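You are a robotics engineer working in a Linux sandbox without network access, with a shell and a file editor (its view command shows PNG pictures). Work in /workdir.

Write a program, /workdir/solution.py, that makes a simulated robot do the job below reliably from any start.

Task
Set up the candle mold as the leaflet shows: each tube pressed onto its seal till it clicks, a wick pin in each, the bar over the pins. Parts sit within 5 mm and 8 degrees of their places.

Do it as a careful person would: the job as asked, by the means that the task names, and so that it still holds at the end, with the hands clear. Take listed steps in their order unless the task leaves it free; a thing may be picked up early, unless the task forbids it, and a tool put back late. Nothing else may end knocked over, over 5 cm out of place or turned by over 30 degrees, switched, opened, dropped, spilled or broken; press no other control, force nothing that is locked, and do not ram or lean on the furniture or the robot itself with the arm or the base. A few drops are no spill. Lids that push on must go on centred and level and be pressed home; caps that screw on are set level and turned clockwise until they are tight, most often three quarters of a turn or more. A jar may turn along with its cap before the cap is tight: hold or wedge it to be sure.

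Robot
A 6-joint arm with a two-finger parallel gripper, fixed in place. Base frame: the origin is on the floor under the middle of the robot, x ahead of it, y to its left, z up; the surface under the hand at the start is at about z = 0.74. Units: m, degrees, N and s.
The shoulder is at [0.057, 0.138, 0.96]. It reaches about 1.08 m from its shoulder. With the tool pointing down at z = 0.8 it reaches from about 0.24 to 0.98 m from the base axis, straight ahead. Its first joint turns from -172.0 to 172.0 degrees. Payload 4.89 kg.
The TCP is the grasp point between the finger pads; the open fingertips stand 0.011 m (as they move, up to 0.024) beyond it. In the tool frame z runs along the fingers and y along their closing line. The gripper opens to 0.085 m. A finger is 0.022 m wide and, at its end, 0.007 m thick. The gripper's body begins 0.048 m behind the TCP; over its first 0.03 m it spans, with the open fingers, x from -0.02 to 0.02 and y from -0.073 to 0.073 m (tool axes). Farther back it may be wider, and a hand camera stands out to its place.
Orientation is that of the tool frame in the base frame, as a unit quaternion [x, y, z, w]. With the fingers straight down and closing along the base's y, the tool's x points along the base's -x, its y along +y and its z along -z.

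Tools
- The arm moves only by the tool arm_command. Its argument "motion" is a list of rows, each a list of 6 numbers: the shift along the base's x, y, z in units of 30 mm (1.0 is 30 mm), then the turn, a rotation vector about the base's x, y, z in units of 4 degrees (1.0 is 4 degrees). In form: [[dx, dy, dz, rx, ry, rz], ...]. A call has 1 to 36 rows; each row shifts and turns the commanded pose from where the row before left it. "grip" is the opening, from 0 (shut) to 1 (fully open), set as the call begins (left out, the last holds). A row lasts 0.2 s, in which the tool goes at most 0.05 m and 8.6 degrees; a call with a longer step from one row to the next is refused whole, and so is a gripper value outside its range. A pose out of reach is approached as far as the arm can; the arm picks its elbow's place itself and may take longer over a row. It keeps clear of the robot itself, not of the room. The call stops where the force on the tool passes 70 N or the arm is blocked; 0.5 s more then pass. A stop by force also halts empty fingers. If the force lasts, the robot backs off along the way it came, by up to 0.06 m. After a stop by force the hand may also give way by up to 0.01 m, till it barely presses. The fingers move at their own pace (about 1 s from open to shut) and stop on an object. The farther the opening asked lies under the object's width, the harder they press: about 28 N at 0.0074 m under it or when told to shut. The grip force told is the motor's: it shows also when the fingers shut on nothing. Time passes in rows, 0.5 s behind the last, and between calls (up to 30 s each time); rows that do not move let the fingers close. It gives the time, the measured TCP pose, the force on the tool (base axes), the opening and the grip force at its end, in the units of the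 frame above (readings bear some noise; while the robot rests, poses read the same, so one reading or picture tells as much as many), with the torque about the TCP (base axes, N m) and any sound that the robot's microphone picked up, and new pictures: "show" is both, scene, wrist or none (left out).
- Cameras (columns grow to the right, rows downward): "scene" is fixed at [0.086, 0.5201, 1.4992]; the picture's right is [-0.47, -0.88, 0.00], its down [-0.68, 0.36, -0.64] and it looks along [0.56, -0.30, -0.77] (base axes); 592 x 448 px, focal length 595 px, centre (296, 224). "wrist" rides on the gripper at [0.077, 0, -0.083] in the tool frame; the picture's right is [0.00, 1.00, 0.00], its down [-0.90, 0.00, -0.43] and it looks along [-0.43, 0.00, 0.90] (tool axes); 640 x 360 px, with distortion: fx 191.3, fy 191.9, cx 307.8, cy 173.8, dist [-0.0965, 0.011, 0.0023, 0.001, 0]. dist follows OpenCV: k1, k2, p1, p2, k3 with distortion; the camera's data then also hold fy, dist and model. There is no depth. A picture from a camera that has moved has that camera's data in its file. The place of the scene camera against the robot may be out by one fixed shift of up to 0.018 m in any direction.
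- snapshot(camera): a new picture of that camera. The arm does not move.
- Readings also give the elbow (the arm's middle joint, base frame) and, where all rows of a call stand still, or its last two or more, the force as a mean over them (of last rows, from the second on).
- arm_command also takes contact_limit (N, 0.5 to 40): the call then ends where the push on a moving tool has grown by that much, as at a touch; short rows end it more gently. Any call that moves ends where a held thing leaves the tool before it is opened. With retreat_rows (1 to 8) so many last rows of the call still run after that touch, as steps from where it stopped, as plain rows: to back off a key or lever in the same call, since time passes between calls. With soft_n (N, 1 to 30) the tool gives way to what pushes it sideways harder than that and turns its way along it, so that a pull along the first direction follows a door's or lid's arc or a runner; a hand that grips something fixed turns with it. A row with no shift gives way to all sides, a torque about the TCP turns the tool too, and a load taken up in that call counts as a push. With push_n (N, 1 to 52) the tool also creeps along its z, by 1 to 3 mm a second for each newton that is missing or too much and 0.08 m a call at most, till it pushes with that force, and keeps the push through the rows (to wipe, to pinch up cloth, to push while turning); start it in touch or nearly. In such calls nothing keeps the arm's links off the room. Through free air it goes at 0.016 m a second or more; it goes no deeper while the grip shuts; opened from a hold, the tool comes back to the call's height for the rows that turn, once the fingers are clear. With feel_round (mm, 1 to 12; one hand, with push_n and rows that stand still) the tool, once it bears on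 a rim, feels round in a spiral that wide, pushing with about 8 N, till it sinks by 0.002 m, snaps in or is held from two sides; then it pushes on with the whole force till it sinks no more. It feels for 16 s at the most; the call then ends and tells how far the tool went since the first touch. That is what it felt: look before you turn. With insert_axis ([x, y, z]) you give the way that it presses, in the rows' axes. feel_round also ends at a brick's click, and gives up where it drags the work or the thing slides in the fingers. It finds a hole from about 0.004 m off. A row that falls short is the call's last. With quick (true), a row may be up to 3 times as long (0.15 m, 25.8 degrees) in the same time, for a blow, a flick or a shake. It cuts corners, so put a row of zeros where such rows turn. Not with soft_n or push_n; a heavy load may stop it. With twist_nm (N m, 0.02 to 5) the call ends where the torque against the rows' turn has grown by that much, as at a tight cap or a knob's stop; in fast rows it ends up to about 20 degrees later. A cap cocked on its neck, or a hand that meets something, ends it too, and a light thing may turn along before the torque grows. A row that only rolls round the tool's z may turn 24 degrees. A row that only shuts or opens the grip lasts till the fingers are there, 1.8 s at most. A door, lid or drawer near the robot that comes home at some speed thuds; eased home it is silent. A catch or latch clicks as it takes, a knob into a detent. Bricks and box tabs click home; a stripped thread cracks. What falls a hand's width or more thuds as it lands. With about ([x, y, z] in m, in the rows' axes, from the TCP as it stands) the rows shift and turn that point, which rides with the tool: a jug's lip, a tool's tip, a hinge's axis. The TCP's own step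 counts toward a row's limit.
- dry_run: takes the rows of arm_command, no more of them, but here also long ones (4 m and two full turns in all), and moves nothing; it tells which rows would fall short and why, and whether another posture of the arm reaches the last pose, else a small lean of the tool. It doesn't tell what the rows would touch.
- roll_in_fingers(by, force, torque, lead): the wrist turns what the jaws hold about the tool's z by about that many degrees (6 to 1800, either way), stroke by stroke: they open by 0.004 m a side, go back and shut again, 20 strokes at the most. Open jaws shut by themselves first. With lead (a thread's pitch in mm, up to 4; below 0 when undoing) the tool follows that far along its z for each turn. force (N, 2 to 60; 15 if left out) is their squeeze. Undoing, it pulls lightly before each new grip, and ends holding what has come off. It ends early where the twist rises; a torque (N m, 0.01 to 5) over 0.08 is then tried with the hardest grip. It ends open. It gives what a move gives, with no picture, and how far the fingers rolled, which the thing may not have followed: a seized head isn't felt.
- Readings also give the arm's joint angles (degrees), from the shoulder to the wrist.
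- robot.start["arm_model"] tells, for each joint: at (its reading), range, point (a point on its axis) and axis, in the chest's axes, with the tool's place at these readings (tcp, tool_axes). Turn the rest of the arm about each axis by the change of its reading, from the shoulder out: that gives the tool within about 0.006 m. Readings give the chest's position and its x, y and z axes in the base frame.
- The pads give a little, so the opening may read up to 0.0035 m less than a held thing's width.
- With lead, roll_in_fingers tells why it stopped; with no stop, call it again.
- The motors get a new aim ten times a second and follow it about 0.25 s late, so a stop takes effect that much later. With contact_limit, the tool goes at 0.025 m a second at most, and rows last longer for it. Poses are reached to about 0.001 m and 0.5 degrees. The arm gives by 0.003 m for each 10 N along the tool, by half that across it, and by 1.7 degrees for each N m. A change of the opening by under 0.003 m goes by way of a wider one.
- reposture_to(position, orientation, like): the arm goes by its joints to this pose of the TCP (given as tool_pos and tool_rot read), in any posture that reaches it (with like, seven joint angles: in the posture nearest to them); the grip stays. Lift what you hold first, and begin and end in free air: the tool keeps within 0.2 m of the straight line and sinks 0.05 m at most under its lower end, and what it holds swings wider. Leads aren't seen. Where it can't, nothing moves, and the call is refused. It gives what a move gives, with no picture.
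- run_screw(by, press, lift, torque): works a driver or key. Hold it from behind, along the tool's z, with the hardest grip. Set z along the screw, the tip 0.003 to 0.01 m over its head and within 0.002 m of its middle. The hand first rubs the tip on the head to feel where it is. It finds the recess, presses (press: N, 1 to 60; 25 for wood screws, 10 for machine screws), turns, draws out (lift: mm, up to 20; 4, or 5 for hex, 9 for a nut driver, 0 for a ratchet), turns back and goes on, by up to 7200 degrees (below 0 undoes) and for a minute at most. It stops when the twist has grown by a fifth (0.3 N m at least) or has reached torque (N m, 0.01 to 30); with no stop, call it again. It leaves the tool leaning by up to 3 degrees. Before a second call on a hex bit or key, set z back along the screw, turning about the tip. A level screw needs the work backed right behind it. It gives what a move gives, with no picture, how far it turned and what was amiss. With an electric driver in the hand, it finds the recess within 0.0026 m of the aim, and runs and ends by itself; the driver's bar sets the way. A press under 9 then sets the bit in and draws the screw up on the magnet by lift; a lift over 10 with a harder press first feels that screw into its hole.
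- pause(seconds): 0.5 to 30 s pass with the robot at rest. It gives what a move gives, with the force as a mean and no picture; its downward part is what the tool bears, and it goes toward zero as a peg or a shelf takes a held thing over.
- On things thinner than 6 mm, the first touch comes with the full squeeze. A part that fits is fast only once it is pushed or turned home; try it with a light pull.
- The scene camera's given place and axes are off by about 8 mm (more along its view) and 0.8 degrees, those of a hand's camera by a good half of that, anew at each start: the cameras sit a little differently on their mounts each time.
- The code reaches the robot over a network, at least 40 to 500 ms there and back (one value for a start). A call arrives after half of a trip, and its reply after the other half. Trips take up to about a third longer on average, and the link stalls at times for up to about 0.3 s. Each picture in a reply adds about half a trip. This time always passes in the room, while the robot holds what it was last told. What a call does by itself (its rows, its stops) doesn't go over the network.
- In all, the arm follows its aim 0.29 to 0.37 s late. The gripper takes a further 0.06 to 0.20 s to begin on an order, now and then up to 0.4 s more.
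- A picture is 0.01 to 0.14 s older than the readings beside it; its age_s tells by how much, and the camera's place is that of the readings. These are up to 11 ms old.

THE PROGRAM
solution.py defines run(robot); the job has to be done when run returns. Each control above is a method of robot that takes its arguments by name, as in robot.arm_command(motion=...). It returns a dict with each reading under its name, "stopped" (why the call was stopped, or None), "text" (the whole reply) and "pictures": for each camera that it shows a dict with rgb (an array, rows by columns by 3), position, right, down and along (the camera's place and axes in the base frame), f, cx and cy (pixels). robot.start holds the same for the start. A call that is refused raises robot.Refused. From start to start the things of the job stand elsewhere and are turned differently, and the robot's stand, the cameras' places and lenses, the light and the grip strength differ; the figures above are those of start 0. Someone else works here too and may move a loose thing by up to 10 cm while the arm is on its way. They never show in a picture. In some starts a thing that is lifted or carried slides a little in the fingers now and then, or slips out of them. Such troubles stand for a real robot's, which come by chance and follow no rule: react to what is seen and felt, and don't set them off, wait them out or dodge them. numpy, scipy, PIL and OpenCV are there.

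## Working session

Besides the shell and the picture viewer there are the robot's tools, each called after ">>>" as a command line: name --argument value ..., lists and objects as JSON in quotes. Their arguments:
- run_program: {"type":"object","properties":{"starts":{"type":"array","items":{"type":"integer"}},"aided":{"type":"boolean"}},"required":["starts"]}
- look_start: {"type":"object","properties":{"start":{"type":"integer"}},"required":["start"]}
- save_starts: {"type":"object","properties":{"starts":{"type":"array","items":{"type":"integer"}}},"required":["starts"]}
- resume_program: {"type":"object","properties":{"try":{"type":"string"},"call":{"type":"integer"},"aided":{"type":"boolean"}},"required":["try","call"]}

Start 0 reads:
clock: 0.0
tool_pos: [0.6056, 0.1455, 1.0297]
tool_rot: [0.0, 1.0, 0.0, 0.0]
ft_force: [-0.4, -0.5, 0.0]
torque: [0.02, -0.01, -0.01]
grip_width: 0.0852
finger_force: 0.0
joint angles: [1.2, 9.7, 0.0, 96.2, 105.9, 90.0, 1.2]
elbow: [0.1318, 0.0085, 1.377]
chest position: [-0.0001, -0.0, 0.9601]
chest axes: [[1.0, 0.0, 0.0], [0.0, 1.0, 0.0], [0.0, 0.0, 1.0]]
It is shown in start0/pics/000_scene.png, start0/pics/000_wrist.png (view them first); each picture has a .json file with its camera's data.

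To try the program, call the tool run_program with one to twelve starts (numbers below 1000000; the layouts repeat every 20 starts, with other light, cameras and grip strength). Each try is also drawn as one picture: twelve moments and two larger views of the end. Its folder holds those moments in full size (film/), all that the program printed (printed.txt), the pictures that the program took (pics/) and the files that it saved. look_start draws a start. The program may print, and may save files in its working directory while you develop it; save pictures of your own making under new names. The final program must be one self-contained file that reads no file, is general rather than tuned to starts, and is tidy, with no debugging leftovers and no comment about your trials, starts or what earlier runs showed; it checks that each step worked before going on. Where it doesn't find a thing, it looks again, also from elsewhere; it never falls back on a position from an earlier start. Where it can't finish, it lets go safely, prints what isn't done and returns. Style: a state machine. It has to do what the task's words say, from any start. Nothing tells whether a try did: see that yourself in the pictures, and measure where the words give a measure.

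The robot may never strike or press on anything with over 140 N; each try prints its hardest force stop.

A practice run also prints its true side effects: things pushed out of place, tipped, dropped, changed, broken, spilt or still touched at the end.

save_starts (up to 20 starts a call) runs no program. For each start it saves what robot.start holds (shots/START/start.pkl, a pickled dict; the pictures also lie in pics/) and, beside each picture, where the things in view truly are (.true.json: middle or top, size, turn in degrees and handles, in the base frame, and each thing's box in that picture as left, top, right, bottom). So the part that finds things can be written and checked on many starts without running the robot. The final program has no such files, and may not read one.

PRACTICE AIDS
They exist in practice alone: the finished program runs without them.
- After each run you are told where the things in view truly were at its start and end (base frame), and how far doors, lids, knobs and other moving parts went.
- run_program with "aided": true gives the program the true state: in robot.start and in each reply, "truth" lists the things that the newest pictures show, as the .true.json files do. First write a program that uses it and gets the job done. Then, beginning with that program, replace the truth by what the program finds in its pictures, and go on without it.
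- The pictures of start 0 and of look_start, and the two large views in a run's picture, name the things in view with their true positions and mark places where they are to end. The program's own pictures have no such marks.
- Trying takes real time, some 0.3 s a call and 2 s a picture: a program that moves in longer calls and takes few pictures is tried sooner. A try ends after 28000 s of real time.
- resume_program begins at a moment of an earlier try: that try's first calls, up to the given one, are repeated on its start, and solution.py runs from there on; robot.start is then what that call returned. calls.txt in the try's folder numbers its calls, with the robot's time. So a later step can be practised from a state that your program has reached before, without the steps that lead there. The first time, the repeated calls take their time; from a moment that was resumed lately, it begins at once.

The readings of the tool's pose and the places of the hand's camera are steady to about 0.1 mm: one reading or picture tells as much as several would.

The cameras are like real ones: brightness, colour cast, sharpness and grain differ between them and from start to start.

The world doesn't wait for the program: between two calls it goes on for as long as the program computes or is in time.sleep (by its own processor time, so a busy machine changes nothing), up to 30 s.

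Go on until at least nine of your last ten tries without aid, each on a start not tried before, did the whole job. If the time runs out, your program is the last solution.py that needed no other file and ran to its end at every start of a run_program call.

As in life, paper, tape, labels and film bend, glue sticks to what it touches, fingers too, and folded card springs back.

```bash
cd /workdir; ls -laR . | head -50; cat start0/pics/*.json; nproc; free -g; python3 -c "import cv2, scipy, numpy; print(cv2.__version__, scipy.__version__, numpy.__version__)"
```

```text
.:
total 16
drwxr-xr-x  4 agent agent 4096 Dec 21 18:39 .
drwxr-xr-x 22 root  root  4096 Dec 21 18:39 ..
drwxr-xr-x  2 agent agent 4096 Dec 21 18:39 pics
drwxr-xr-x  3 agent agent 4096 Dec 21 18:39 start0

./pics:
total 8
drwxr-xr-x 2 agent agent 4096 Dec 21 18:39 .
drwxr-xr-x 4 agent agent 4096 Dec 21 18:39 ..

./start0:
total 12
drwxr-xr-x 3 agent agent 4096 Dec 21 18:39 .
drwxr-xr-x 4 agent agent 4096 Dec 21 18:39 ..
drwxr-xr-x 2 agent agent 4096 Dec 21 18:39 pics

./start0/pics:
total 672
drwxr-xr-x 2 agent agent   4096 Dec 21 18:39 .
drwxr-xr-x 3 agent agent   4096 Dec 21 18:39 ..
-rw-r--r-- 1 agent agent    195 Jan  1  1970 000_scene.json
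-rw-r--r-- 1 agent agent 351482 Jan  1  1970 000_scene.png
-rw-r--r-- 1 agent agent    269 Jan  1  1970 000_wrist.json
-rw-r--r-- 1 agent agent 318066 Jan  1  1970 000_wrist.png
{"position": [0.086, 0.5201, 1.4992], "right": [-0.475, -0.88, 0.0], "down": [-0.6758, 0.3647, -0.6405], "along": [0.5637, -0.3042, -0.7679], "f": 594.9, "cx": 296.0, "cy": 224.0, "age_s": 0.047}{"position": [0.528, 0.1456, 1.1117], "right": [0.0002, 1.0, 0.001], "down": [0.9034, -0.0006, 0.4288], "along": [0.4288, 0.0008, -0.9034], "f": 191.3, "cx": 307.8, "cy": 173.8, "fy": 191.9, "dist": [-0.0965, 0.011, 0.0023, 0.001, 0], "model": "radial", "age_s": 0.036}2
               total        used        free      shared  buff/cache   available
Mem:               3           0           3           0           0           3
Swap:              0           0           0
4.12.0 1.16.1 2.3.5
```

View /workdir/start0/pics/000_scene.png

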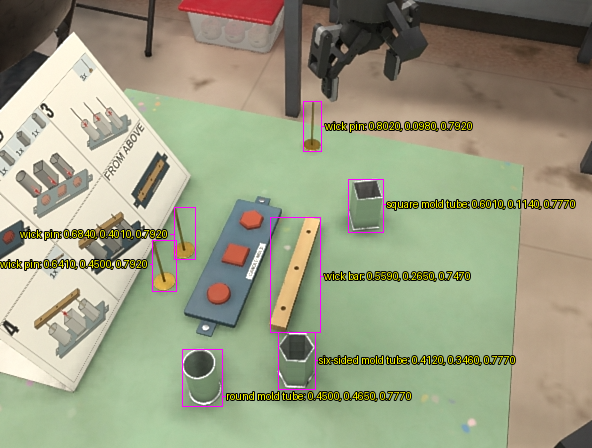

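View /workdir/start0/pics/000_wrist.png

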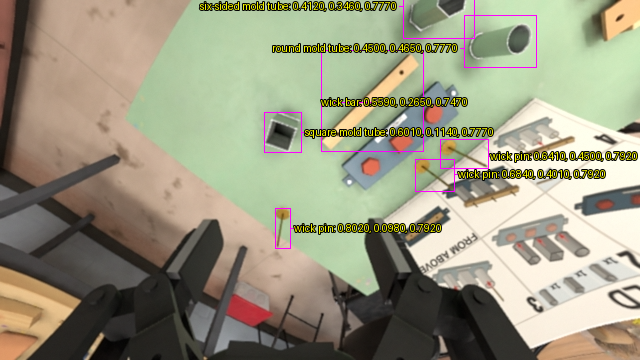

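>>> save_starts --starts '[0,1,2,3,4,5,6,7,8,9,10,11,12,13,14,15,16,17,18,19]'

```text
shots/0: start.pkl, pics/000_scene.true.json, pics/000_wrist.true.json
shots/1: start.pkl, pics/000_scene.true.json, pics/000_wrist.true.json
shots/2: start.pkl, pics/000_scene.true.json, pics/000_wrist.true.json
shots/3: start.pkl, pics/000_scene.true.json, pics/000_wrist.true.json
shots/4: start.pkl, pics/000_scene.true.json, pics/000_wrist.true.json
shots/5: start.pkl, pics/000_scene.true.json, pics/000_wrist.true.json
shots/6: start.pkl, pics/000_scene.true.json, pics/000_wrist.true.json
shots/7: start.pkl, pics/000_scene.true.json, pics/000_wrist.true.json
shots/8: start.pkl, pics/000_scene.true.json, pics/000_wrist.true.json
shots/9: start.pkl, pics/000_scene.true.json, pics/000_wrist.true.json
shots/10: start.pkl, pics/000_scene.true.json, pics/000_wrist.true.json
shots/11: start.pkl, pics/000_scene.true.json, pics/000_wrist.true.json
shots/12: start.pkl, pics/000_scene.true.json, pics/000_wrist.true.json
shots/13: start.pkl, pics/000_scene.true.json, pics/000_wrist.true.json
shots/14: start.pkl, pics/000_scene.true.json, pics/000_wrist.true.json
shots/15: start.pkl, pics/000_scene.true.json, pics/000_wrist.true.json
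shots/16: start.pkl, pics/000_scene.true.json, pics/000_wrist.true.json
shots/17: start.pkl, pics/000_scene.true.json, pics/000_wrist.true.json
shots/18: start.pkl, pics/000_scene.true.json, pics/000_wrist.true.json
shots/19: start.pkl, pics/000_scene.true.json, pics/000_wrist.true.json
```

```bash
cd /workdir; ls -R shots/0; cat shots/0/pics/000_scene.true.json; echo; python3 -c "
import pickle
s=pickle.load(open('shots/0/start.pkl','rb'))
for k,v in s.items():
    if k=='pictures':
        for c,p in v.items(): print(c,{a:(b if a!='rgb' else b.shape) for a,b in p.items()})
    else: print(k,v)
"
```

```text
shots/0:
pics
start.pkl

shots/0/pics:
000_scene.json
000_scene.png
000_scene.true.json
000_wrist.json
000_wrist.png
000_wrist.true.json
{"time_s": 0.0, "things": [{"name": "wick pin", "centre": [0.684, 0.401, 0.792], "size": [0.033, 0.033, 0.104], "yaw": -78.0, "tilt": 0, "foot_top_z": [0.74, 0.844], "box": [174, 207, 195, 259]}, {"name": "wick pin", "centre": [0.802, 0.098, 0.792], "size": [0.033, 0.033, 0.104], "yaw": 58.0, "tilt": 0, "foot_top_z": [0.74, 0.844], "box": [303, 101, 321, 151]}, {"name": "wick pin", "centre": [0.641, 0.45, 0.792], "size": [0.033, 0.033, 0.104], "yaw": -137.0, "tilt": 0, "foot_top_z": [0.74, 0.844], "box": [152, 240, 176, 291]}, {"name": "wick bar", "centre": [0.559, 0.265, 0.747], "size": [0.21, 0.024, 0.014], "yaw": -44.0, "tilt": 0, "foot_top_z": [0.74, 0.754], "box": [270, 217, 320, 332]}, {"name": "round mold tube", "centre": [0.45, 0.465, 0.777], "size": [0.044, 0.044, 0.075], "yaw": -126.0, "tilt": 0, "foot_top_z": [0.74, 0.815], "box": [182, 349, 222, 406]}, {"name": "square mold tube", "centre": [0.601, 0.114, 0.777], "size": [0.044, 0.044, 0.075], "yaw": 68.0, "tilt": 0, "foot_top_z": [0.74, 0.815], "box": [348, 179, 383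, 232]}, {"name": "six-sided mold tube", "centre": [0.412, 0.346, 0.777], "size": [0.051, 0.044, 0.075], "yaw": -121.0, "tilt": 0, "foot_top_z": [0.74, 0.815], "box": [278, 332, 315, 389]}]}
stopped None
text clock: 0.0
tool_pos: [0.6056, 0.1455, 1.0297]
tool_rot: [0.0, 1.0, 0.0, 0.0]
ft_force: [-0.4, -0.5, 0.0]
torque: [0.02, -0.01, -0.01]
grip_width: 0.0852
finger_force: 0.0
joint angles: [1.2, 9.7, 0.0, 96.2, 105.9, 90.0, 1.2]
elbow: [0.1318, 0.0085, 1.377]
chest position: [-0.0001, -0.0, 0.9601]
chest axes: [[1.0, 0.0, 0.0], [0.0, 1.0, 0.0], [0.0, 0.0, 1.0]]
clock 0.0
tool_pos [0.6056, 0.1455, 1.0297]
tool_rot [0.0, 1.0, 0.0, 0.0]
ft_force [-0.4, -0.5, 0.0]
torque [0.02, -0.01, -0.01]
grip_width 0.0852
finger_force 0.0
joint angles [1.2, 9.7, 0.0, 96.2, 105.9, 90.0, 1.2]
elbow [0.1318, 0.0085, 1.377]
chest position [-0.0001, -0.0, 0.9601]
chest axes [[1.0, 0.0, 0.0], [0.0, 1.0, 0.0], [0.0, 0.0, 1.0]]
scene {'position': array([0.086 , 0.5201, 1.4992]), 'right': array([-0.475, -0.88 ,  0.   ]), 'down': array([-0.6758,  0.3647, -0.6405]), 'along': array([ 0.5637, -0.3042, -0.7679]), 'f': 594.9, 'cx': 296.0, 'cy': 224.0, 'age_s': 0.047, 'rgb': (448, 592, 3)}
wrist {'position': array([0.528 , 0.1456, 1.1117]), 'right': array([2.e-04, 1.e+00, 1.e-03]), 'down': array([ 9.034e-01, -6.000e-04,  4.288e-01]), 'along': array([ 4.288e-01,  8.000e-04, -9.034e-01]), 'f': 191.3, 'cx': 307.8, 'cy': 173.8, 'fy': 191.9, 'dist': array([-0.0965,  0.011 ,  0.0023,  0.001 ,  0.    ]), 'model': 'radial', 'age_s': 0.036, 'rgb': (360, 640, 3)}
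arm_model {'at': [1.2, 9.67, 0.0, 96.18, 105.86, 90.0, 1.19], 'range': [[-170.0, 170.0], [-95.0, 112.0], [0.0, 0.0], [2.0, 164.0], [-66.0, 273.0], [-170.0, 170.0], [-175.0, 175.0]], 'point': [[0.06, 0.0, 0.0], [0.0571, 0.138, 0.0], [0.0571, 0.138, 0.0], [0.1313, 0.0085, 0.419], [0.5083, 0.0164, 0.3119], [0.5056, 0.1434, 0.3119], [0.6056, 0.1455, 0.2118]], 'axis': [[0.0, 0.0, 1.0], [-0.021, 0.9998, 0.0], [0.0, 0.0, 0.0], [-0.021, 0.9998, 0.0], [0.021, -0.9998, 0.0], [-0.9998, -0.021, 0.0], [0.0, 0.0, -1.0]], 'slides': [False, False, False, False, False, False, False], 'tcp': [0.6056, 0.1455, 0.0698], 'tool_axes': [[-1.0, -0.0002, 0.0], [-0.0002, 1.0, 0.0], [0.0, 0.0, -1.0]]}
```

```bash
cd /workdir; mkdir -p v; python3 -c "
import pickle,cv2,numpy as np
for g in range(4):
  ims=[]
  for i in range(g*6,min(20,g*6+6)):
    s=pickle.load(open(f'shots/{i}/start.pkl','rb'))
    im=s['pictures']['scene']['rgb'][:,:,::-1].copy()
    cv2.putText(im,str(i),(5,25),0,1,(0,0,255),2)
    ims.append(cv2.resize(im,(592,448)))
    print(i,im.shape,s['pictures']['wrist']['rgb'].shape,s['tool_pos'],s['pictures']['scene']['position'])
  while len(ims)<6: ims.append(ims[0]*0)
  cv2.imwrite(f'v/sc{g}.png',np.vstack([np.hstack(ims[:3]),np.hstack(ims[3:])]))
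"
```

```text
0 (448, 592, 3) (360, 640, 3) [0.6056, 0.1455, 1.0297] [0.086  0.5201 1.4992]
1 (448, 592, 3) (360, 640, 3) [0.5196, 0.231, 0.9962] [ 0.7605 -0.406   1.3442]
2 (448, 592, 3) (360, 640, 3) [0.4447, 0.3766, 1.0485] [ 0.6186 -0.5634  1.6649]
3 (448, 592, 3) (360, 640, 3) [0.0309, 0.5538, 1.0395] [1.0549 0.2318 1.62  ]
4 (448, 592, 3) (360, 640, 3) [0.4175, 0.2167, 0.9976] [ 0.9467 -0.2675  1.5399]
5 (448, 592, 3) (360, 640, 3) [0.5821, 0.1993, 1.0856] [-0.0246  0.4974  1.5123]
6 (448, 592, 3) (360, 640, 3) [0.2333, 0.3744, 0.9893] [ 0.7341 -0.2727  1.5065]
7 (448, 592, 3) (360, 640, 3) [0.2069, 0.4787, 0.9917] [ 0.6519 -0.5225  1.7886]
8 (448, 592, 3) (360, 640, 3) [0.4033, 0.2797, 1.0437] [ 0.7698 -0.5992  1.6083]
9 (448, 592, 3) (360, 640, 3) [0.2581, 0.4814, 1.0249] [ 0.5822 -0.522   1.4182]
10 (448, 592, 3) (360, 640, 3) [0.547, 0.1203, 1.0404] [1.1188 0.4977 1.4627]
11 (448, 592, 3) (360, 640, 3) [0.5403, 0.3437, 1.0323] [-0.0267  0.3645  1.4586]
12 (448, 592, 3) (360, 640, 3) [0.4719, 0.3134, 1.009] [ 0.6962 -0.3334  1.4191]
13 (448, 592, 3) (360, 640, 3) [0.315, -0.4723, 1.0825] [0.5454 0.2105 1.5554]
14 (448, 592, 3) (360, 640, 3) [0.2913, 0.5014, 1.0063] [ 0.6979 -0.3436  1.3283]
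15 (448, 592, 3) (360, 640, 3) [0.5694, -0.0109, 1.0317] [-0.0082  0.3271  1.3835]
16 (448, 592, 3) (360, 640, 3) [0.3523, 0.3884, 1.0775] [0.8504 0.4242 1.3441]
17 (448, 592, 3) (360, 640, 3) [0.4616, 0.2789, 1.044] [-0.0044  0.3236  1.4488]
18 (448, 592, 3) (360, 640, 3) [0.4692, -0.0136, 1.0002] [0.0246 0.3213 1.5373]
19 (448, 592, 3) (360, 640, 3) [0.3555, 0.4898, 0.9944] [ 0.599  -0.2956  1.4471]
```

View /workdir/v/sc0.png

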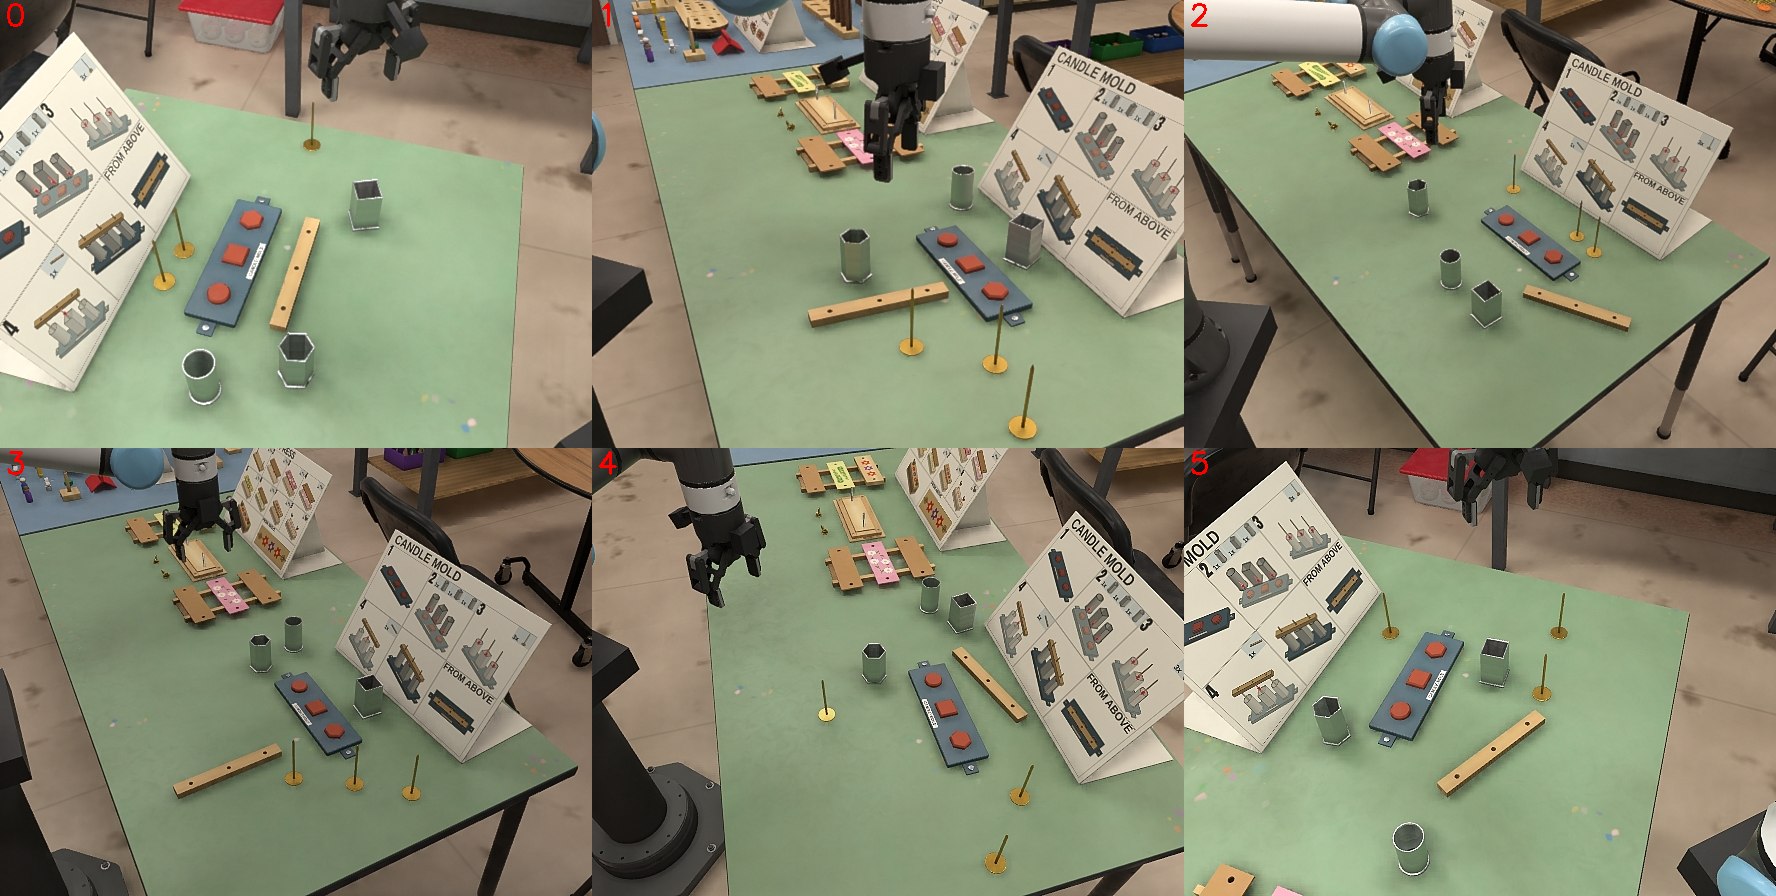

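View /workdir/v/sc1.png

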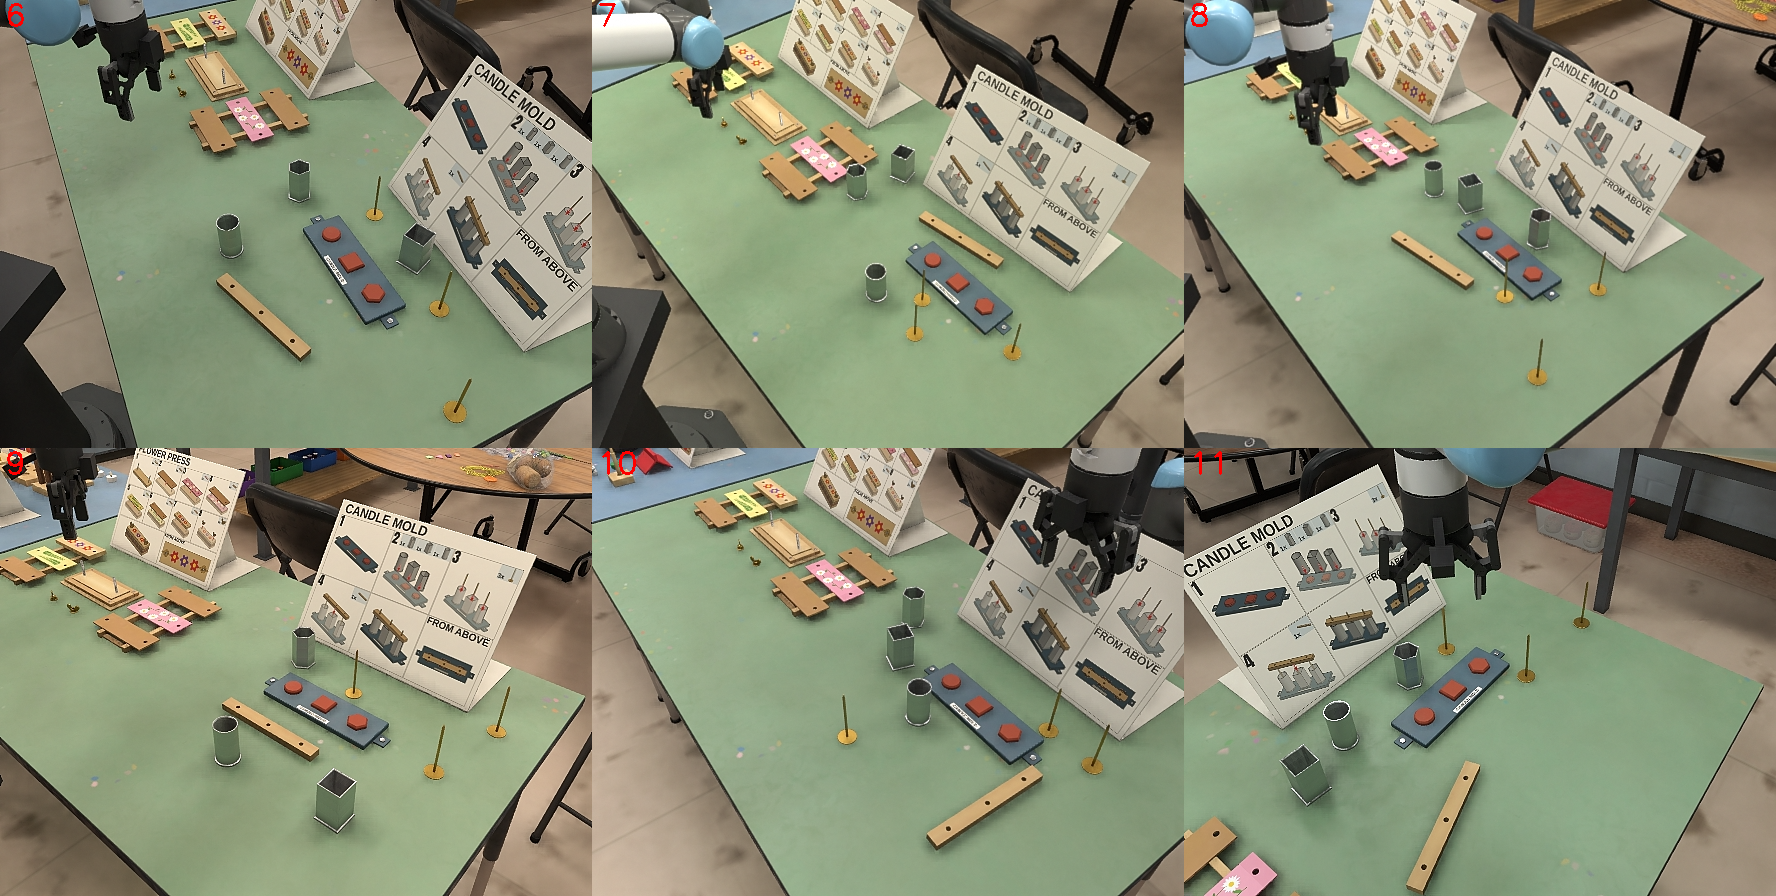

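View /workdir/v/sc2.png

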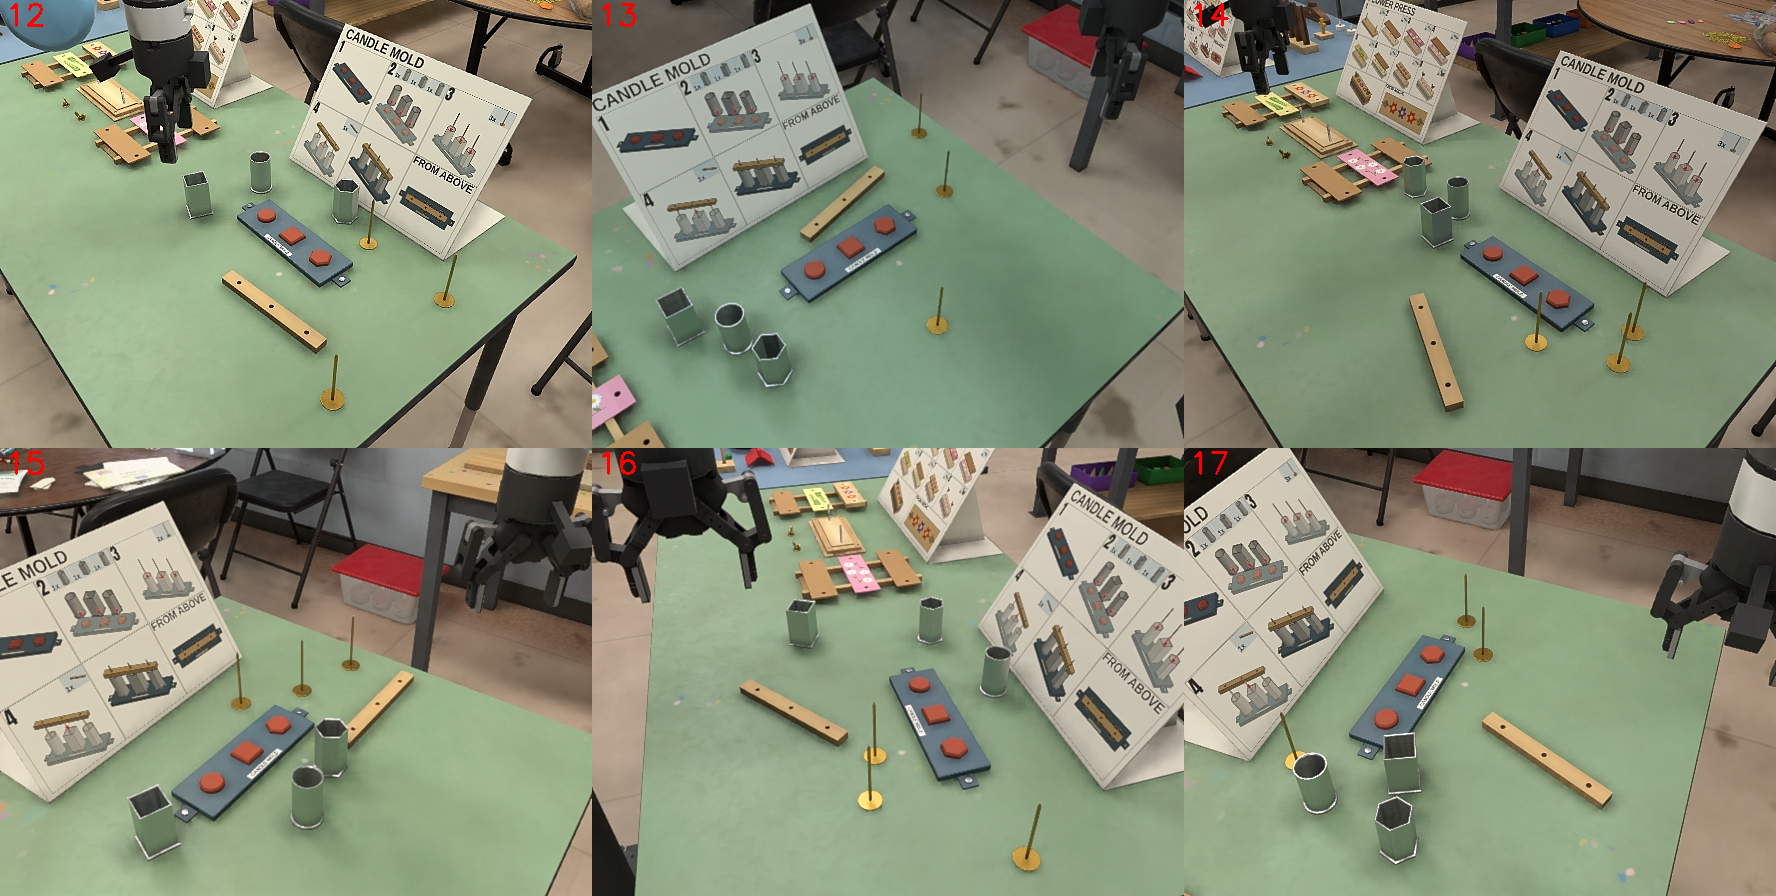

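```bash
cd /workdir; python3 -c "
import pickle,cv2,numpy as np,json
s=pickle.load(open('shots/13/start.pkl','rb'))
a=cv2.resize(s['pictures']['scene']['rgb'][0:280,0:300,::-1],None,fx=3,fy=3,interpolation=cv2.INTER_CUBIC)
s=pickle.load(open('shots/1/start.pkl','rb'))
b=cv2.resize(s['pictures']['scene']['rgb'][40:320,380:592,::-1],None,fx=3,fy=3,interpolation=cv2.INTER_CUBIC)
cv2.imwrite('v/leaf.png',np.hstack([a,b]))
for g in range(2):
  ims=[]
  for i in range(g*9,g*9+9):
    s=pickle.load(open(f'shots/{i}/start.pkl','rb'))
    im=s['pictures']['wrist']['rgb'][:,:,::-1].copy()
    cv2.putText(im,str(i),(5,25),0,1,(0,0,255),2)
    ims.append(im)
  cv2.imwrite(f'v/wr{g}.png',np.vstack([np.hstack(ims[k:k+3]) for k in (0,3,6)]))
for i in range(20):
    s=pickle.load(open(f'shots/{i}/start.pkl','rb'))
    t=json.load(open(f'shots/{i}/pics/000_scene.true.json'))['things']
    w=s['pictures']['wrist']
    print(i,s['tool_rot'],s['joint angles'],s['chest position'],w['f'],w['cx'],w['cy'],w['dist'][:2],s['pictures']['scene']['f'])
    print('   ',[(x['name'][:8],x['centre'],x['yaw']) for x in t])
    if i<4: print([x['size'] for x in t])
"
```

```text
0 [0.0, 1.0, 0.0, 0.0] [1.2, 9.7, 0.0, 96.2, 105.9, 90.0, 1.2] [-0.0001, -0.0, 0.9601] 191.3 307.8 173.8 [-0.0965  0.011 ] 594.9
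    [('wick pin', [0.684, 0.401, 0.792], -78.0), ('wick pin', [0.802, 0.098, 0.792], 58.0), ('wick pin', [0.641, 0.45, 0.792], -137.0), ('wick bar', [0.559, 0.265, 0.747], -44.0), ('round mo', [0.45, 0.465, 0.777], -126.0), ('square m', [0.601, 0.114, 0.777], 68.0), ('six-side', [0.412, 0.346, 0.777], -121.0)]
[[0.033, 0.033, 0.104], [0.033, 0.033, 0.104], [0.033, 0.033, 0.104], [0.21, 0.024, 0.014], [0.044, 0.044, 0.075], [0.044, 0.044, 0.075], [0.051, 0.044, 0.075]]
1 [0.0, 1.0, 0.0, 0.0] [11.6, 4.4, 0.0, 107.4, 111.8, 90.0, 11.6] [0.0001, 0.0, 0.96] 191.3 307.8 173.8 [-0.0965  0.011 ] 613.5
    [('wick pin', [0.73, 0.095, 0.792], 59.0), ('wick pin', [0.562, 0.175, 0.792], 159.0), ('wick pin', [0.676, 0.184, 0.792], -120.0), ('wick bar', [0.49, 0.238, 0.747], -140.0), ('round mo', [0.52, 0.57, 0.777], 60.0), ('square m', [0.662, 0.436, 0.777], -110.0), ('six-side', [0.425, 0.298, 0.777], -166.0), ('candle m', [0.748, 0.557, 0.873], -46.0)]
[[0.033, 0.033, 0.104], [0.033, 0.033, 0.104], [0.033, 0.033, 0.104], [0.21, 0.024, 0.014], [0.044, 0.044, 0.075], [0.044, 0.044, 0.075], [0.051, 0.044, 0.075], [0.42, 0.193, 0.265]]
2 [0.0, 1.0, 0.0, 0.0] [30.0, 5.5, 0.0, 98.2, 103.6, 90.0, 29.9] [-0.0, 0.0001, 0.9599] 191.3 307.8 173.8 [-0.0965  0.011 ] 615.4
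    [('wick pin', [0.581, 0.587, 0.792], 169.0), ('wick pin', [0.765, 0.389, 0.792], -22.0), ('wick pin', [0.73, 0.436, 0.792], -33.0), ('wick bar', [0.725, 0.227, 0.747], 162.0), ('round mo', [0.475, 0.276, 0.777], 157.0), ('square m', [0.555, 0.193, 0.777], -137.0), ('six-side', [0.371, 0.489, 0.777], 32.0)]
[[0.033, 0.033, 0.104], [0.033, 0.033, 0.104], [0.033, 0.033, 0.104], [0.21, 0.024, 0.014], [0.044, 0.044, 0.075], [0.044, 0.044, 0.075], [0.051, 0.044, 0.075]]
3 [0.0, 1.0, 0.0, 0.0] [79.0, 8.0, 0.0, 96.7, 104.7, 90.0, 79.1] [0.0, -0.0, 0.96] 191.3 307.8 173.8 [-0.0965  0.011 ] 615.4
    [('wick pin', [0.52, 0.731, 0.792], 59.0), ('wick pin', [0.392, 0.56, 0.792], 104.0), ('wick pin', [0.454, 0.652, 0.792], -158.0), ('wick bar', [0.322, 0.46, 0.747], -88.0), ('round mo', [0.033, 0.741, 0.777], -16.0), ('square m', [0.295, 0.779, 0.777], -4.0), ('six-side', [0.064, 0.644, 0.777], -172.0), ('corrugat', [-0.228, 0.59, 0.756], 0.0), ('daisy bl', [-0.228, 0.68, 0.755], 0.0), ('sheet re', [-0.228, 0.68, 0.747], 0.0), ('corrugat', [-0.228, 0.77, 0.756], 0.0)]
[[0.033, 0.033, 0.104], [0.033, 0.033, 0.104], [0.033, 0.033, 0.104], [0.21, 0.024, 0.014], [0.044, 0.044, 0.075], [0.044, 0.044, 0.075], [0.051, 0.044, 0.075], [0.17, 0.054, 0.004], [0.17, 0.054, 0.003], [0.102, 0.262, 0.014], [0.17, 0.054, 0.004]]
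4 [0.0, 1.0, 0.0, 0.0] [12.5, -9.5, 0.0, 120.4, 110.9, 90.0, 12.5] [-0.0001, 0.0002, 0.96] 191.3 307.8 173.8 [-0.0965  0.011 ] 513.9
    [('wick pin', [0.57, 0.219, 0.792], -171.0), ('wick pin', [0.958, 0.107, 0.792], 3.0), ('wick pin', [0.953, 0.235, 0.792], 117.0), ('wick bar', [0.811, 0.443, 0.747], -30.0), ('round mo', [0.603, 0.598, 0.777], -52.0), ('square m', [0.691, 0.579, 0.777], -128.0), ('six-side', [0.599, 0.351, 0.777], -91.0)]
5 [0.0, 1.0, 0.0, 0.0] [7.0, 7.3, 0.0, 90.6, 97.9, 90.0, 7.0] [-0.0001, -0.0002, 0.96] 191.3 307.8 173.8 [-0.0965  0.011 ] 566.5
    [('wick pin', [0.513, 0.151, 0.792], 90.0), ('wick pin', [0.631, 0.049, 0.792], -134.0), ('wick pin', [0.77, 0.341, 0.792], 172.0), ('wick bar', [0.438, 0.281, 0.747], 106.0), ('round mo', [0.326, 0.458, 0.777], 142.0), ('square m', [0.585, 0.207, 0.777], -131.0), ('six-side', [0.584, 0.5, 0.777], -5.0)]
6 [0.0, 1.0, 0.0, 0.0] [46.2, -9.9, 0.0, 121.9, 112.0, 90.0, 46.2] [0.0001, 0.0, 0.9601] 191.3 307.8 173.8 [-0.0965  0.011 ] 535.2
    [('wick pin', [0.84, 0.125, 0.792], -114.0), ('wick pin', [0.791, 0.297, 0.792], 13.0), ('wick pin', [0.635, 0.478, 0.792], -71.0), ('wick bar', [0.512, 0.185, 0.747], 153.0), ('round mo', [0.404, 0.305, 0.777], 100.0), ('square m', [0.73, 0.386, 0.777], 67.0), ('six-side', [0.476, 0.486, 0.777], 168.0), ('corrugat', [0.221, 0.614, 0.756], -45.0), ('daisy bl', [0.284, 0.677, 0.755], -45.0), ('sheet re', [0.284, 0.677, 0.747], -45.0), ('corrugat', [0.348, 0.741, 0.756], -45.0)]
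7 [0.0, 1.0, 0.0, 0.0] [57.4, 2.8, 0.0, 109.8, 112.6, 90.0, 57.4] [-0.0, -0.0001, 0.96] 191.3 307.8 173.8 [-0.0965  0.011 ] 615.4
    [('wick pin', [0.662, 0.191, 0.792], 49.0), ('wick pin', [0.837, 0.087, 0.792], -146.0), ('wick pin', [0.652, 0.111, 0.792], 32.0), ('wick bar', [0.735, 0.352, 0.747], -36.0), ('round mo', [0.569, 0.199, 0.777], -40.0), ('square m', [0.596, 0.547, 0.777], -27.0), ('six-side', [0.496, 0.477, 0.777], -160.0), ('corrugat', [0.327, 0.508, 0.756], -45.0), ('wing nut', [0.184, 0.629, 0.749], -25.0), ('daisy bl', [0.39, 0.571, 0.755], -45.0), ('sheet re', [0.39, 0.571, 0.747], -45.0), ('press bo', [0.226, 0.735, 0.772], -45.0), ('corrugat', [0.454, 0.635, 0.756], -45.0)]
8 [0.0, 1.0, 0.0, -0.001] [21.5, -7.8, 0.0, 111.9, 104.0, 89.9, 21.5] [-0.0001, -0.0002, 0.9598] 191.3 307.8 173.8 [-0.0965  0.011 ] 615.4
    [('wick pin', [0.912, 0.235, 0.792], -47.0), ('wick pin', [0.804, 0.021, 0.792], 126.0), ('wick pin', [0.735, 0.195, 0.792], -76.0), ('wick bar', [0.58, 0.273, 0.747], 145.0), ('round mo', [0.549, 0.497, 0.777], 158.0), ('square m', [0.637, 0.455, 0.777], -148.0), ('six-side', [0.792, 0.357, 0.777], -96.0), ('corrugat', [0.327, 0.578, 0.756], -45.0)]
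9 [-0.001, 1.0, 0.0, 0.001] [52.7, 3.9, 0.0, 103.5, 107.4, 90.0, 52.7] [0.0001, -0.0001, 0.9599] 191.3 307.8 173.8 [-0.0965  0.011 ] 561.8
    [('wick pin', [0.996, 0.186, 0.792], 137.0), ('wick pin', [0.858, 0.097, 0.792], -63.0), ('wick pin', [0.759, 0.311, 0.792], 65.0), ('wick bar', [0.592, 0.216, 0.747], -44.0), ('round mo', [0.522, 0.154, 0.777], -142.0), ('square m', [0.684, 0.018, 0.777], 136.0), ('six-side', [0.671, 0.421, 0.777], -132.0), ('corrugat', [0.291, 0.543, 0.756], -45.0), ('daisy bl', [0.355, 0.607, 0.755], -45.0), ('sheet re', [0.355, 0.607, 0.747], -45.0), ('wing nut', [0.148, 0.665, 0.749], -25.0), ('corrugat', [0.418, 0.67, 0.756], -45.0), ('press bo', [0.191, 0.771, 0.772], -45.0)]
10 [0.0, 1.0, 0.0, 0.0] [-1.6, 0.7, 0.0, 104.4, 105.2, 90.0, -1.6] [0.0002, -0.0001, 0.9599] 191.3 307.8 173.8 [-0.0965  0.011 ] 545.8
    [('wick pin', [0.553, 0.25, 0.792], 2.0), ('wick pin', [0.554, 0.158, 0.792], 110.0), ('wick pin', [0.839, -0.033, 0.792], -121.0), ('wick bar', [0.743, 0.207, 0.747], -1.0), ('round mo', [0.713, 0.002, 0.777], -117.0), ('square m', [0.653, -0.132, 0.777], -18.0), ('six-side', [0.557, -0.215, 0.777], -24.0), ('candle m', [0.378, 0.036, 0.873], 89.0)]
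11 [0.0, 1.0, 0.0, -0.001] [22.4, 13.1, 0.0, 91.7, 104.7, 89.9, 22.4] [0.0001, 0.0, 0.9602] 191.3 307.8 173.8 [-0.0965  0.011 ] 544.1
    [('wick pin', [0.784, 0.062, 0.792], -64.0), ('wick pin', [0.746, 0.338, 0.792], -60.0), ('wick pin', [0.653, 0.2, 0.792], 125.0), ('wick bar', [0.377, 0.369, 0.747], -28.0), ('round mo', [0.553, 0.522, 0.777], -55.0), ('square m', [0.465, 0.57, 0.777], 38.0), ('six-side', [0.674, 0.41, 0.777], 45.0), ('candle m', [0.803, 0.543, 0.873], -46.0)]
12 [0.0, 1.0, 0.0, -0.001] [22.2, 4.2, 0.0, 105.6, 109.8, 89.9, 22.2] [-0.0001, -0.0, 0.9599] 191.3 307.8 173.8 [-0.0965  0.011 ] 551.7
    [('wick pin', [0.884, 0.286, 0.792], 9.0), ('wick pin', [0.764, 0.413, 0.792], 36.0), ('wick pin', [0.708, 0.088, 0.792], 173.0), ('wick bar', [0.607, 0.238, 0.747], -39.0), ('round mo', [0.548, 0.567, 0.777], 163.0), ('square m', [0.438, 0.484, 0.777], 115.0), ('six-side', [0.72, 0.488, 0.777], -122.0)]
13 [0.0, 1.0, 0.0, 0.0] [-76.1, 4.3, 0.0, 94.4, 98.7, 90.0, -76.1] [0.0, 0.0001, 0.9601] 191.3 307.8 173.8 [-0.0965  0.011 ] 615.4
    [('wick pin', [0.504, -0.316, 0.792], 162.0), ('wick pin', [0.553, -0.771, 0.792], -126.0), ('wick pin', [0.499, -0.609, 0.792], 25.0), ('wick bar', [0.68, -0.559, 0.747], -123.0), ('round mo', [0.803, -0.261, 0.777], -123.0), ('square m', [0.888, -0.276, 0.777], -51.0), ('six-side', [0.737, -0.216, 0.777], 10.0)]
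14 [0.0, 1.0, 0.0, 0.0] [51.2, 9.0, 0.0, 100.6, 109.6, 90.0, 51.2] [0.0, -0.0, 0.96] 191.3 307.8 173.8 [-0.0965  0.011 ] 516.3
    [('wick pin', [0.893, 0.197, 0.792], -141.0), ('wick pin', [0.862, 0.137, 0.792], -10.0), ('wick pin', [0.748, 0.169, 0.792], 44.0), ('wick bar', [0.601, 0.149, 0.747], 112.0), ('round mo', [0.607, 0.492, 0.777], -43.0), ('square m', [0.574, 0.411, 0.777], 128.0), ('six-side', [0.51, 0.568, 0.777], -99.0), ('corrugat', [0.327, 0.578, 0.756], -45.0), ('daisy bl', [0.39, 0.642, 0.755], -45.0), ('sheet re', [0.39, 0.642, 0.747], -45.0), ('wing nut', [0.184, 0.7, 0.749], -25.0), ('corrugat', [0.454, 0.706, 0.756], -45.0), ('press bo', [0.226, 0.806, 0.772], -45.0)]
15 [-0.001, 1.0, 0.0, 0.0] [-16.5, 2.1, 0.0, 104.3, 106.5, 90.0, -16.5] [-0.0001, -0.0001, 0.9601] 191.3 307.8 173.8 [-0.0965  0.011 ] 615.4
    [('wick pin', [0.811, 0.195, 0.792], 141.0), ('wick pin', [0.793, 0.299, 0.792], 45.0), ('wick pin', [0.871, 0.097, 0.792], 158.0), ('wick bar', [0.741, 0.083, 0.747], 135.0), ('round mo', [0.541, 0.232, 0.777], -165.0), ('square m', [0.531, 0.428, 0.777], -65.0), ('six-side', [0.628, 0.183, 0.777], 136.0)]
16 [0.0, 1.0, 0.0, 0.0] [37.0, -2.6, 0.0, 102.1, 99.6, 90.0, 37.0] [-0.0, -0.0, 0.9598] 191.3 307.8 173.8 [-0.0965  0.011 ] 562.2
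    [('wick pin', [0.301, 0.571, 0.792], -1.0), ('wick pin', [0.377, 0.543, 0.792], 160.0), ('wick pin', [0.516, 0.699, 0.792], -44.0), ('wick bar', [0.175, 0.471, 0.747], 37.0), ('round mo', [0.209, 0.799, 0.777], 150.0), ('square m', [-0.023, 0.525, 0.777], -119.0), ('six-side', [0.034, 0.752, 0.777], 43.0)]
17 [0.0, 1.0, 0.0, 0.0] [18.9, -1.2, 0.0, 105.9, 104.6, 90.0, 18.9] [-0.0002, -0.0001, 0.96] 191.3 307.8 173.8 [-0.0965  0.011 ] 615.4
    [('wick pin', [0.373, 0.763, 0.792], 5.0), ('wick pin', [0.742, 0.67, 0.792], -70.0), ('wick pin', [0.675, 0.61, 0.792], 31.0), ('wick bar', [0.51, 0.448, 0.747], 71.0), ('round mo', [0.333, 0.697, 0.777], 61.0), ('square m', [0.404, 0.611, 0.777], -61.0), ('six-side', [0.315, 0.57, 0.777], -102.0)]
18 [-0.001, 1.0, 0.0, 0.0] [-21.0, -11.0, 0.0, 121.2, 110.2, 90.0, -21.1] [-0.0, -0.0001, 0.9598] 191.3 307.8 173.8 [-0.0965  0.011 ] 565.1
    [('wick pin', [0.784, 0.235, 0.792], 94.0), ('wick pin', [0.794, 0.314, 0.792], -126.0), ('wick pin', [0.746, 0.37, 0.792], -93.0), ('wick bar', [0.574, 0.192, 0.747], 129.0), ('round mo', [0.483, 0.581, 0.777], 30.0), ('square m', [0.394, 0.329, 0.777], -89.0), ('six-side', [0.434, 0.495, 0.777], 87.0)]
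19 [0.0, 1.0, 0.0, -0.001] [45.3, 12.2, 0.0, 98.5, 110.7, 90.0, 45.3] [0.0, -0.0001, 0.9599] 191.3 307.8 173.8 [-0.0965  0.011 ] 570.4
    [('wick pin', [0.606, 0.237, 0.792], -40.0), ('wick pin', [0.769, 0.292, 0.792], 50.0), ('wick pin', [0.841, 0.184, 0.792], -20.0), ('wick bar', [0.441, 0.25, 0.747], 175.0), ('round mo', [0.386, 0.66, 0.777], 90.0), ('square m', [0.455, 0.494, 0.777], -138.0), ('six-side', [0.535, 0.656, 0.777], 13.0), ('corrugat', [0.185, 0.649, 0.756], -45.0), ('daisy bl', [0.249, 0.713, 0.755], -45.0), ('sheet re', [0.249, 0.713, 0.747], -45.0), ('corrugat', [0.312, 0.776, 0.756], -45.0), ('candle m', [0.776, 0.493, 0.873], -43.0)]
```

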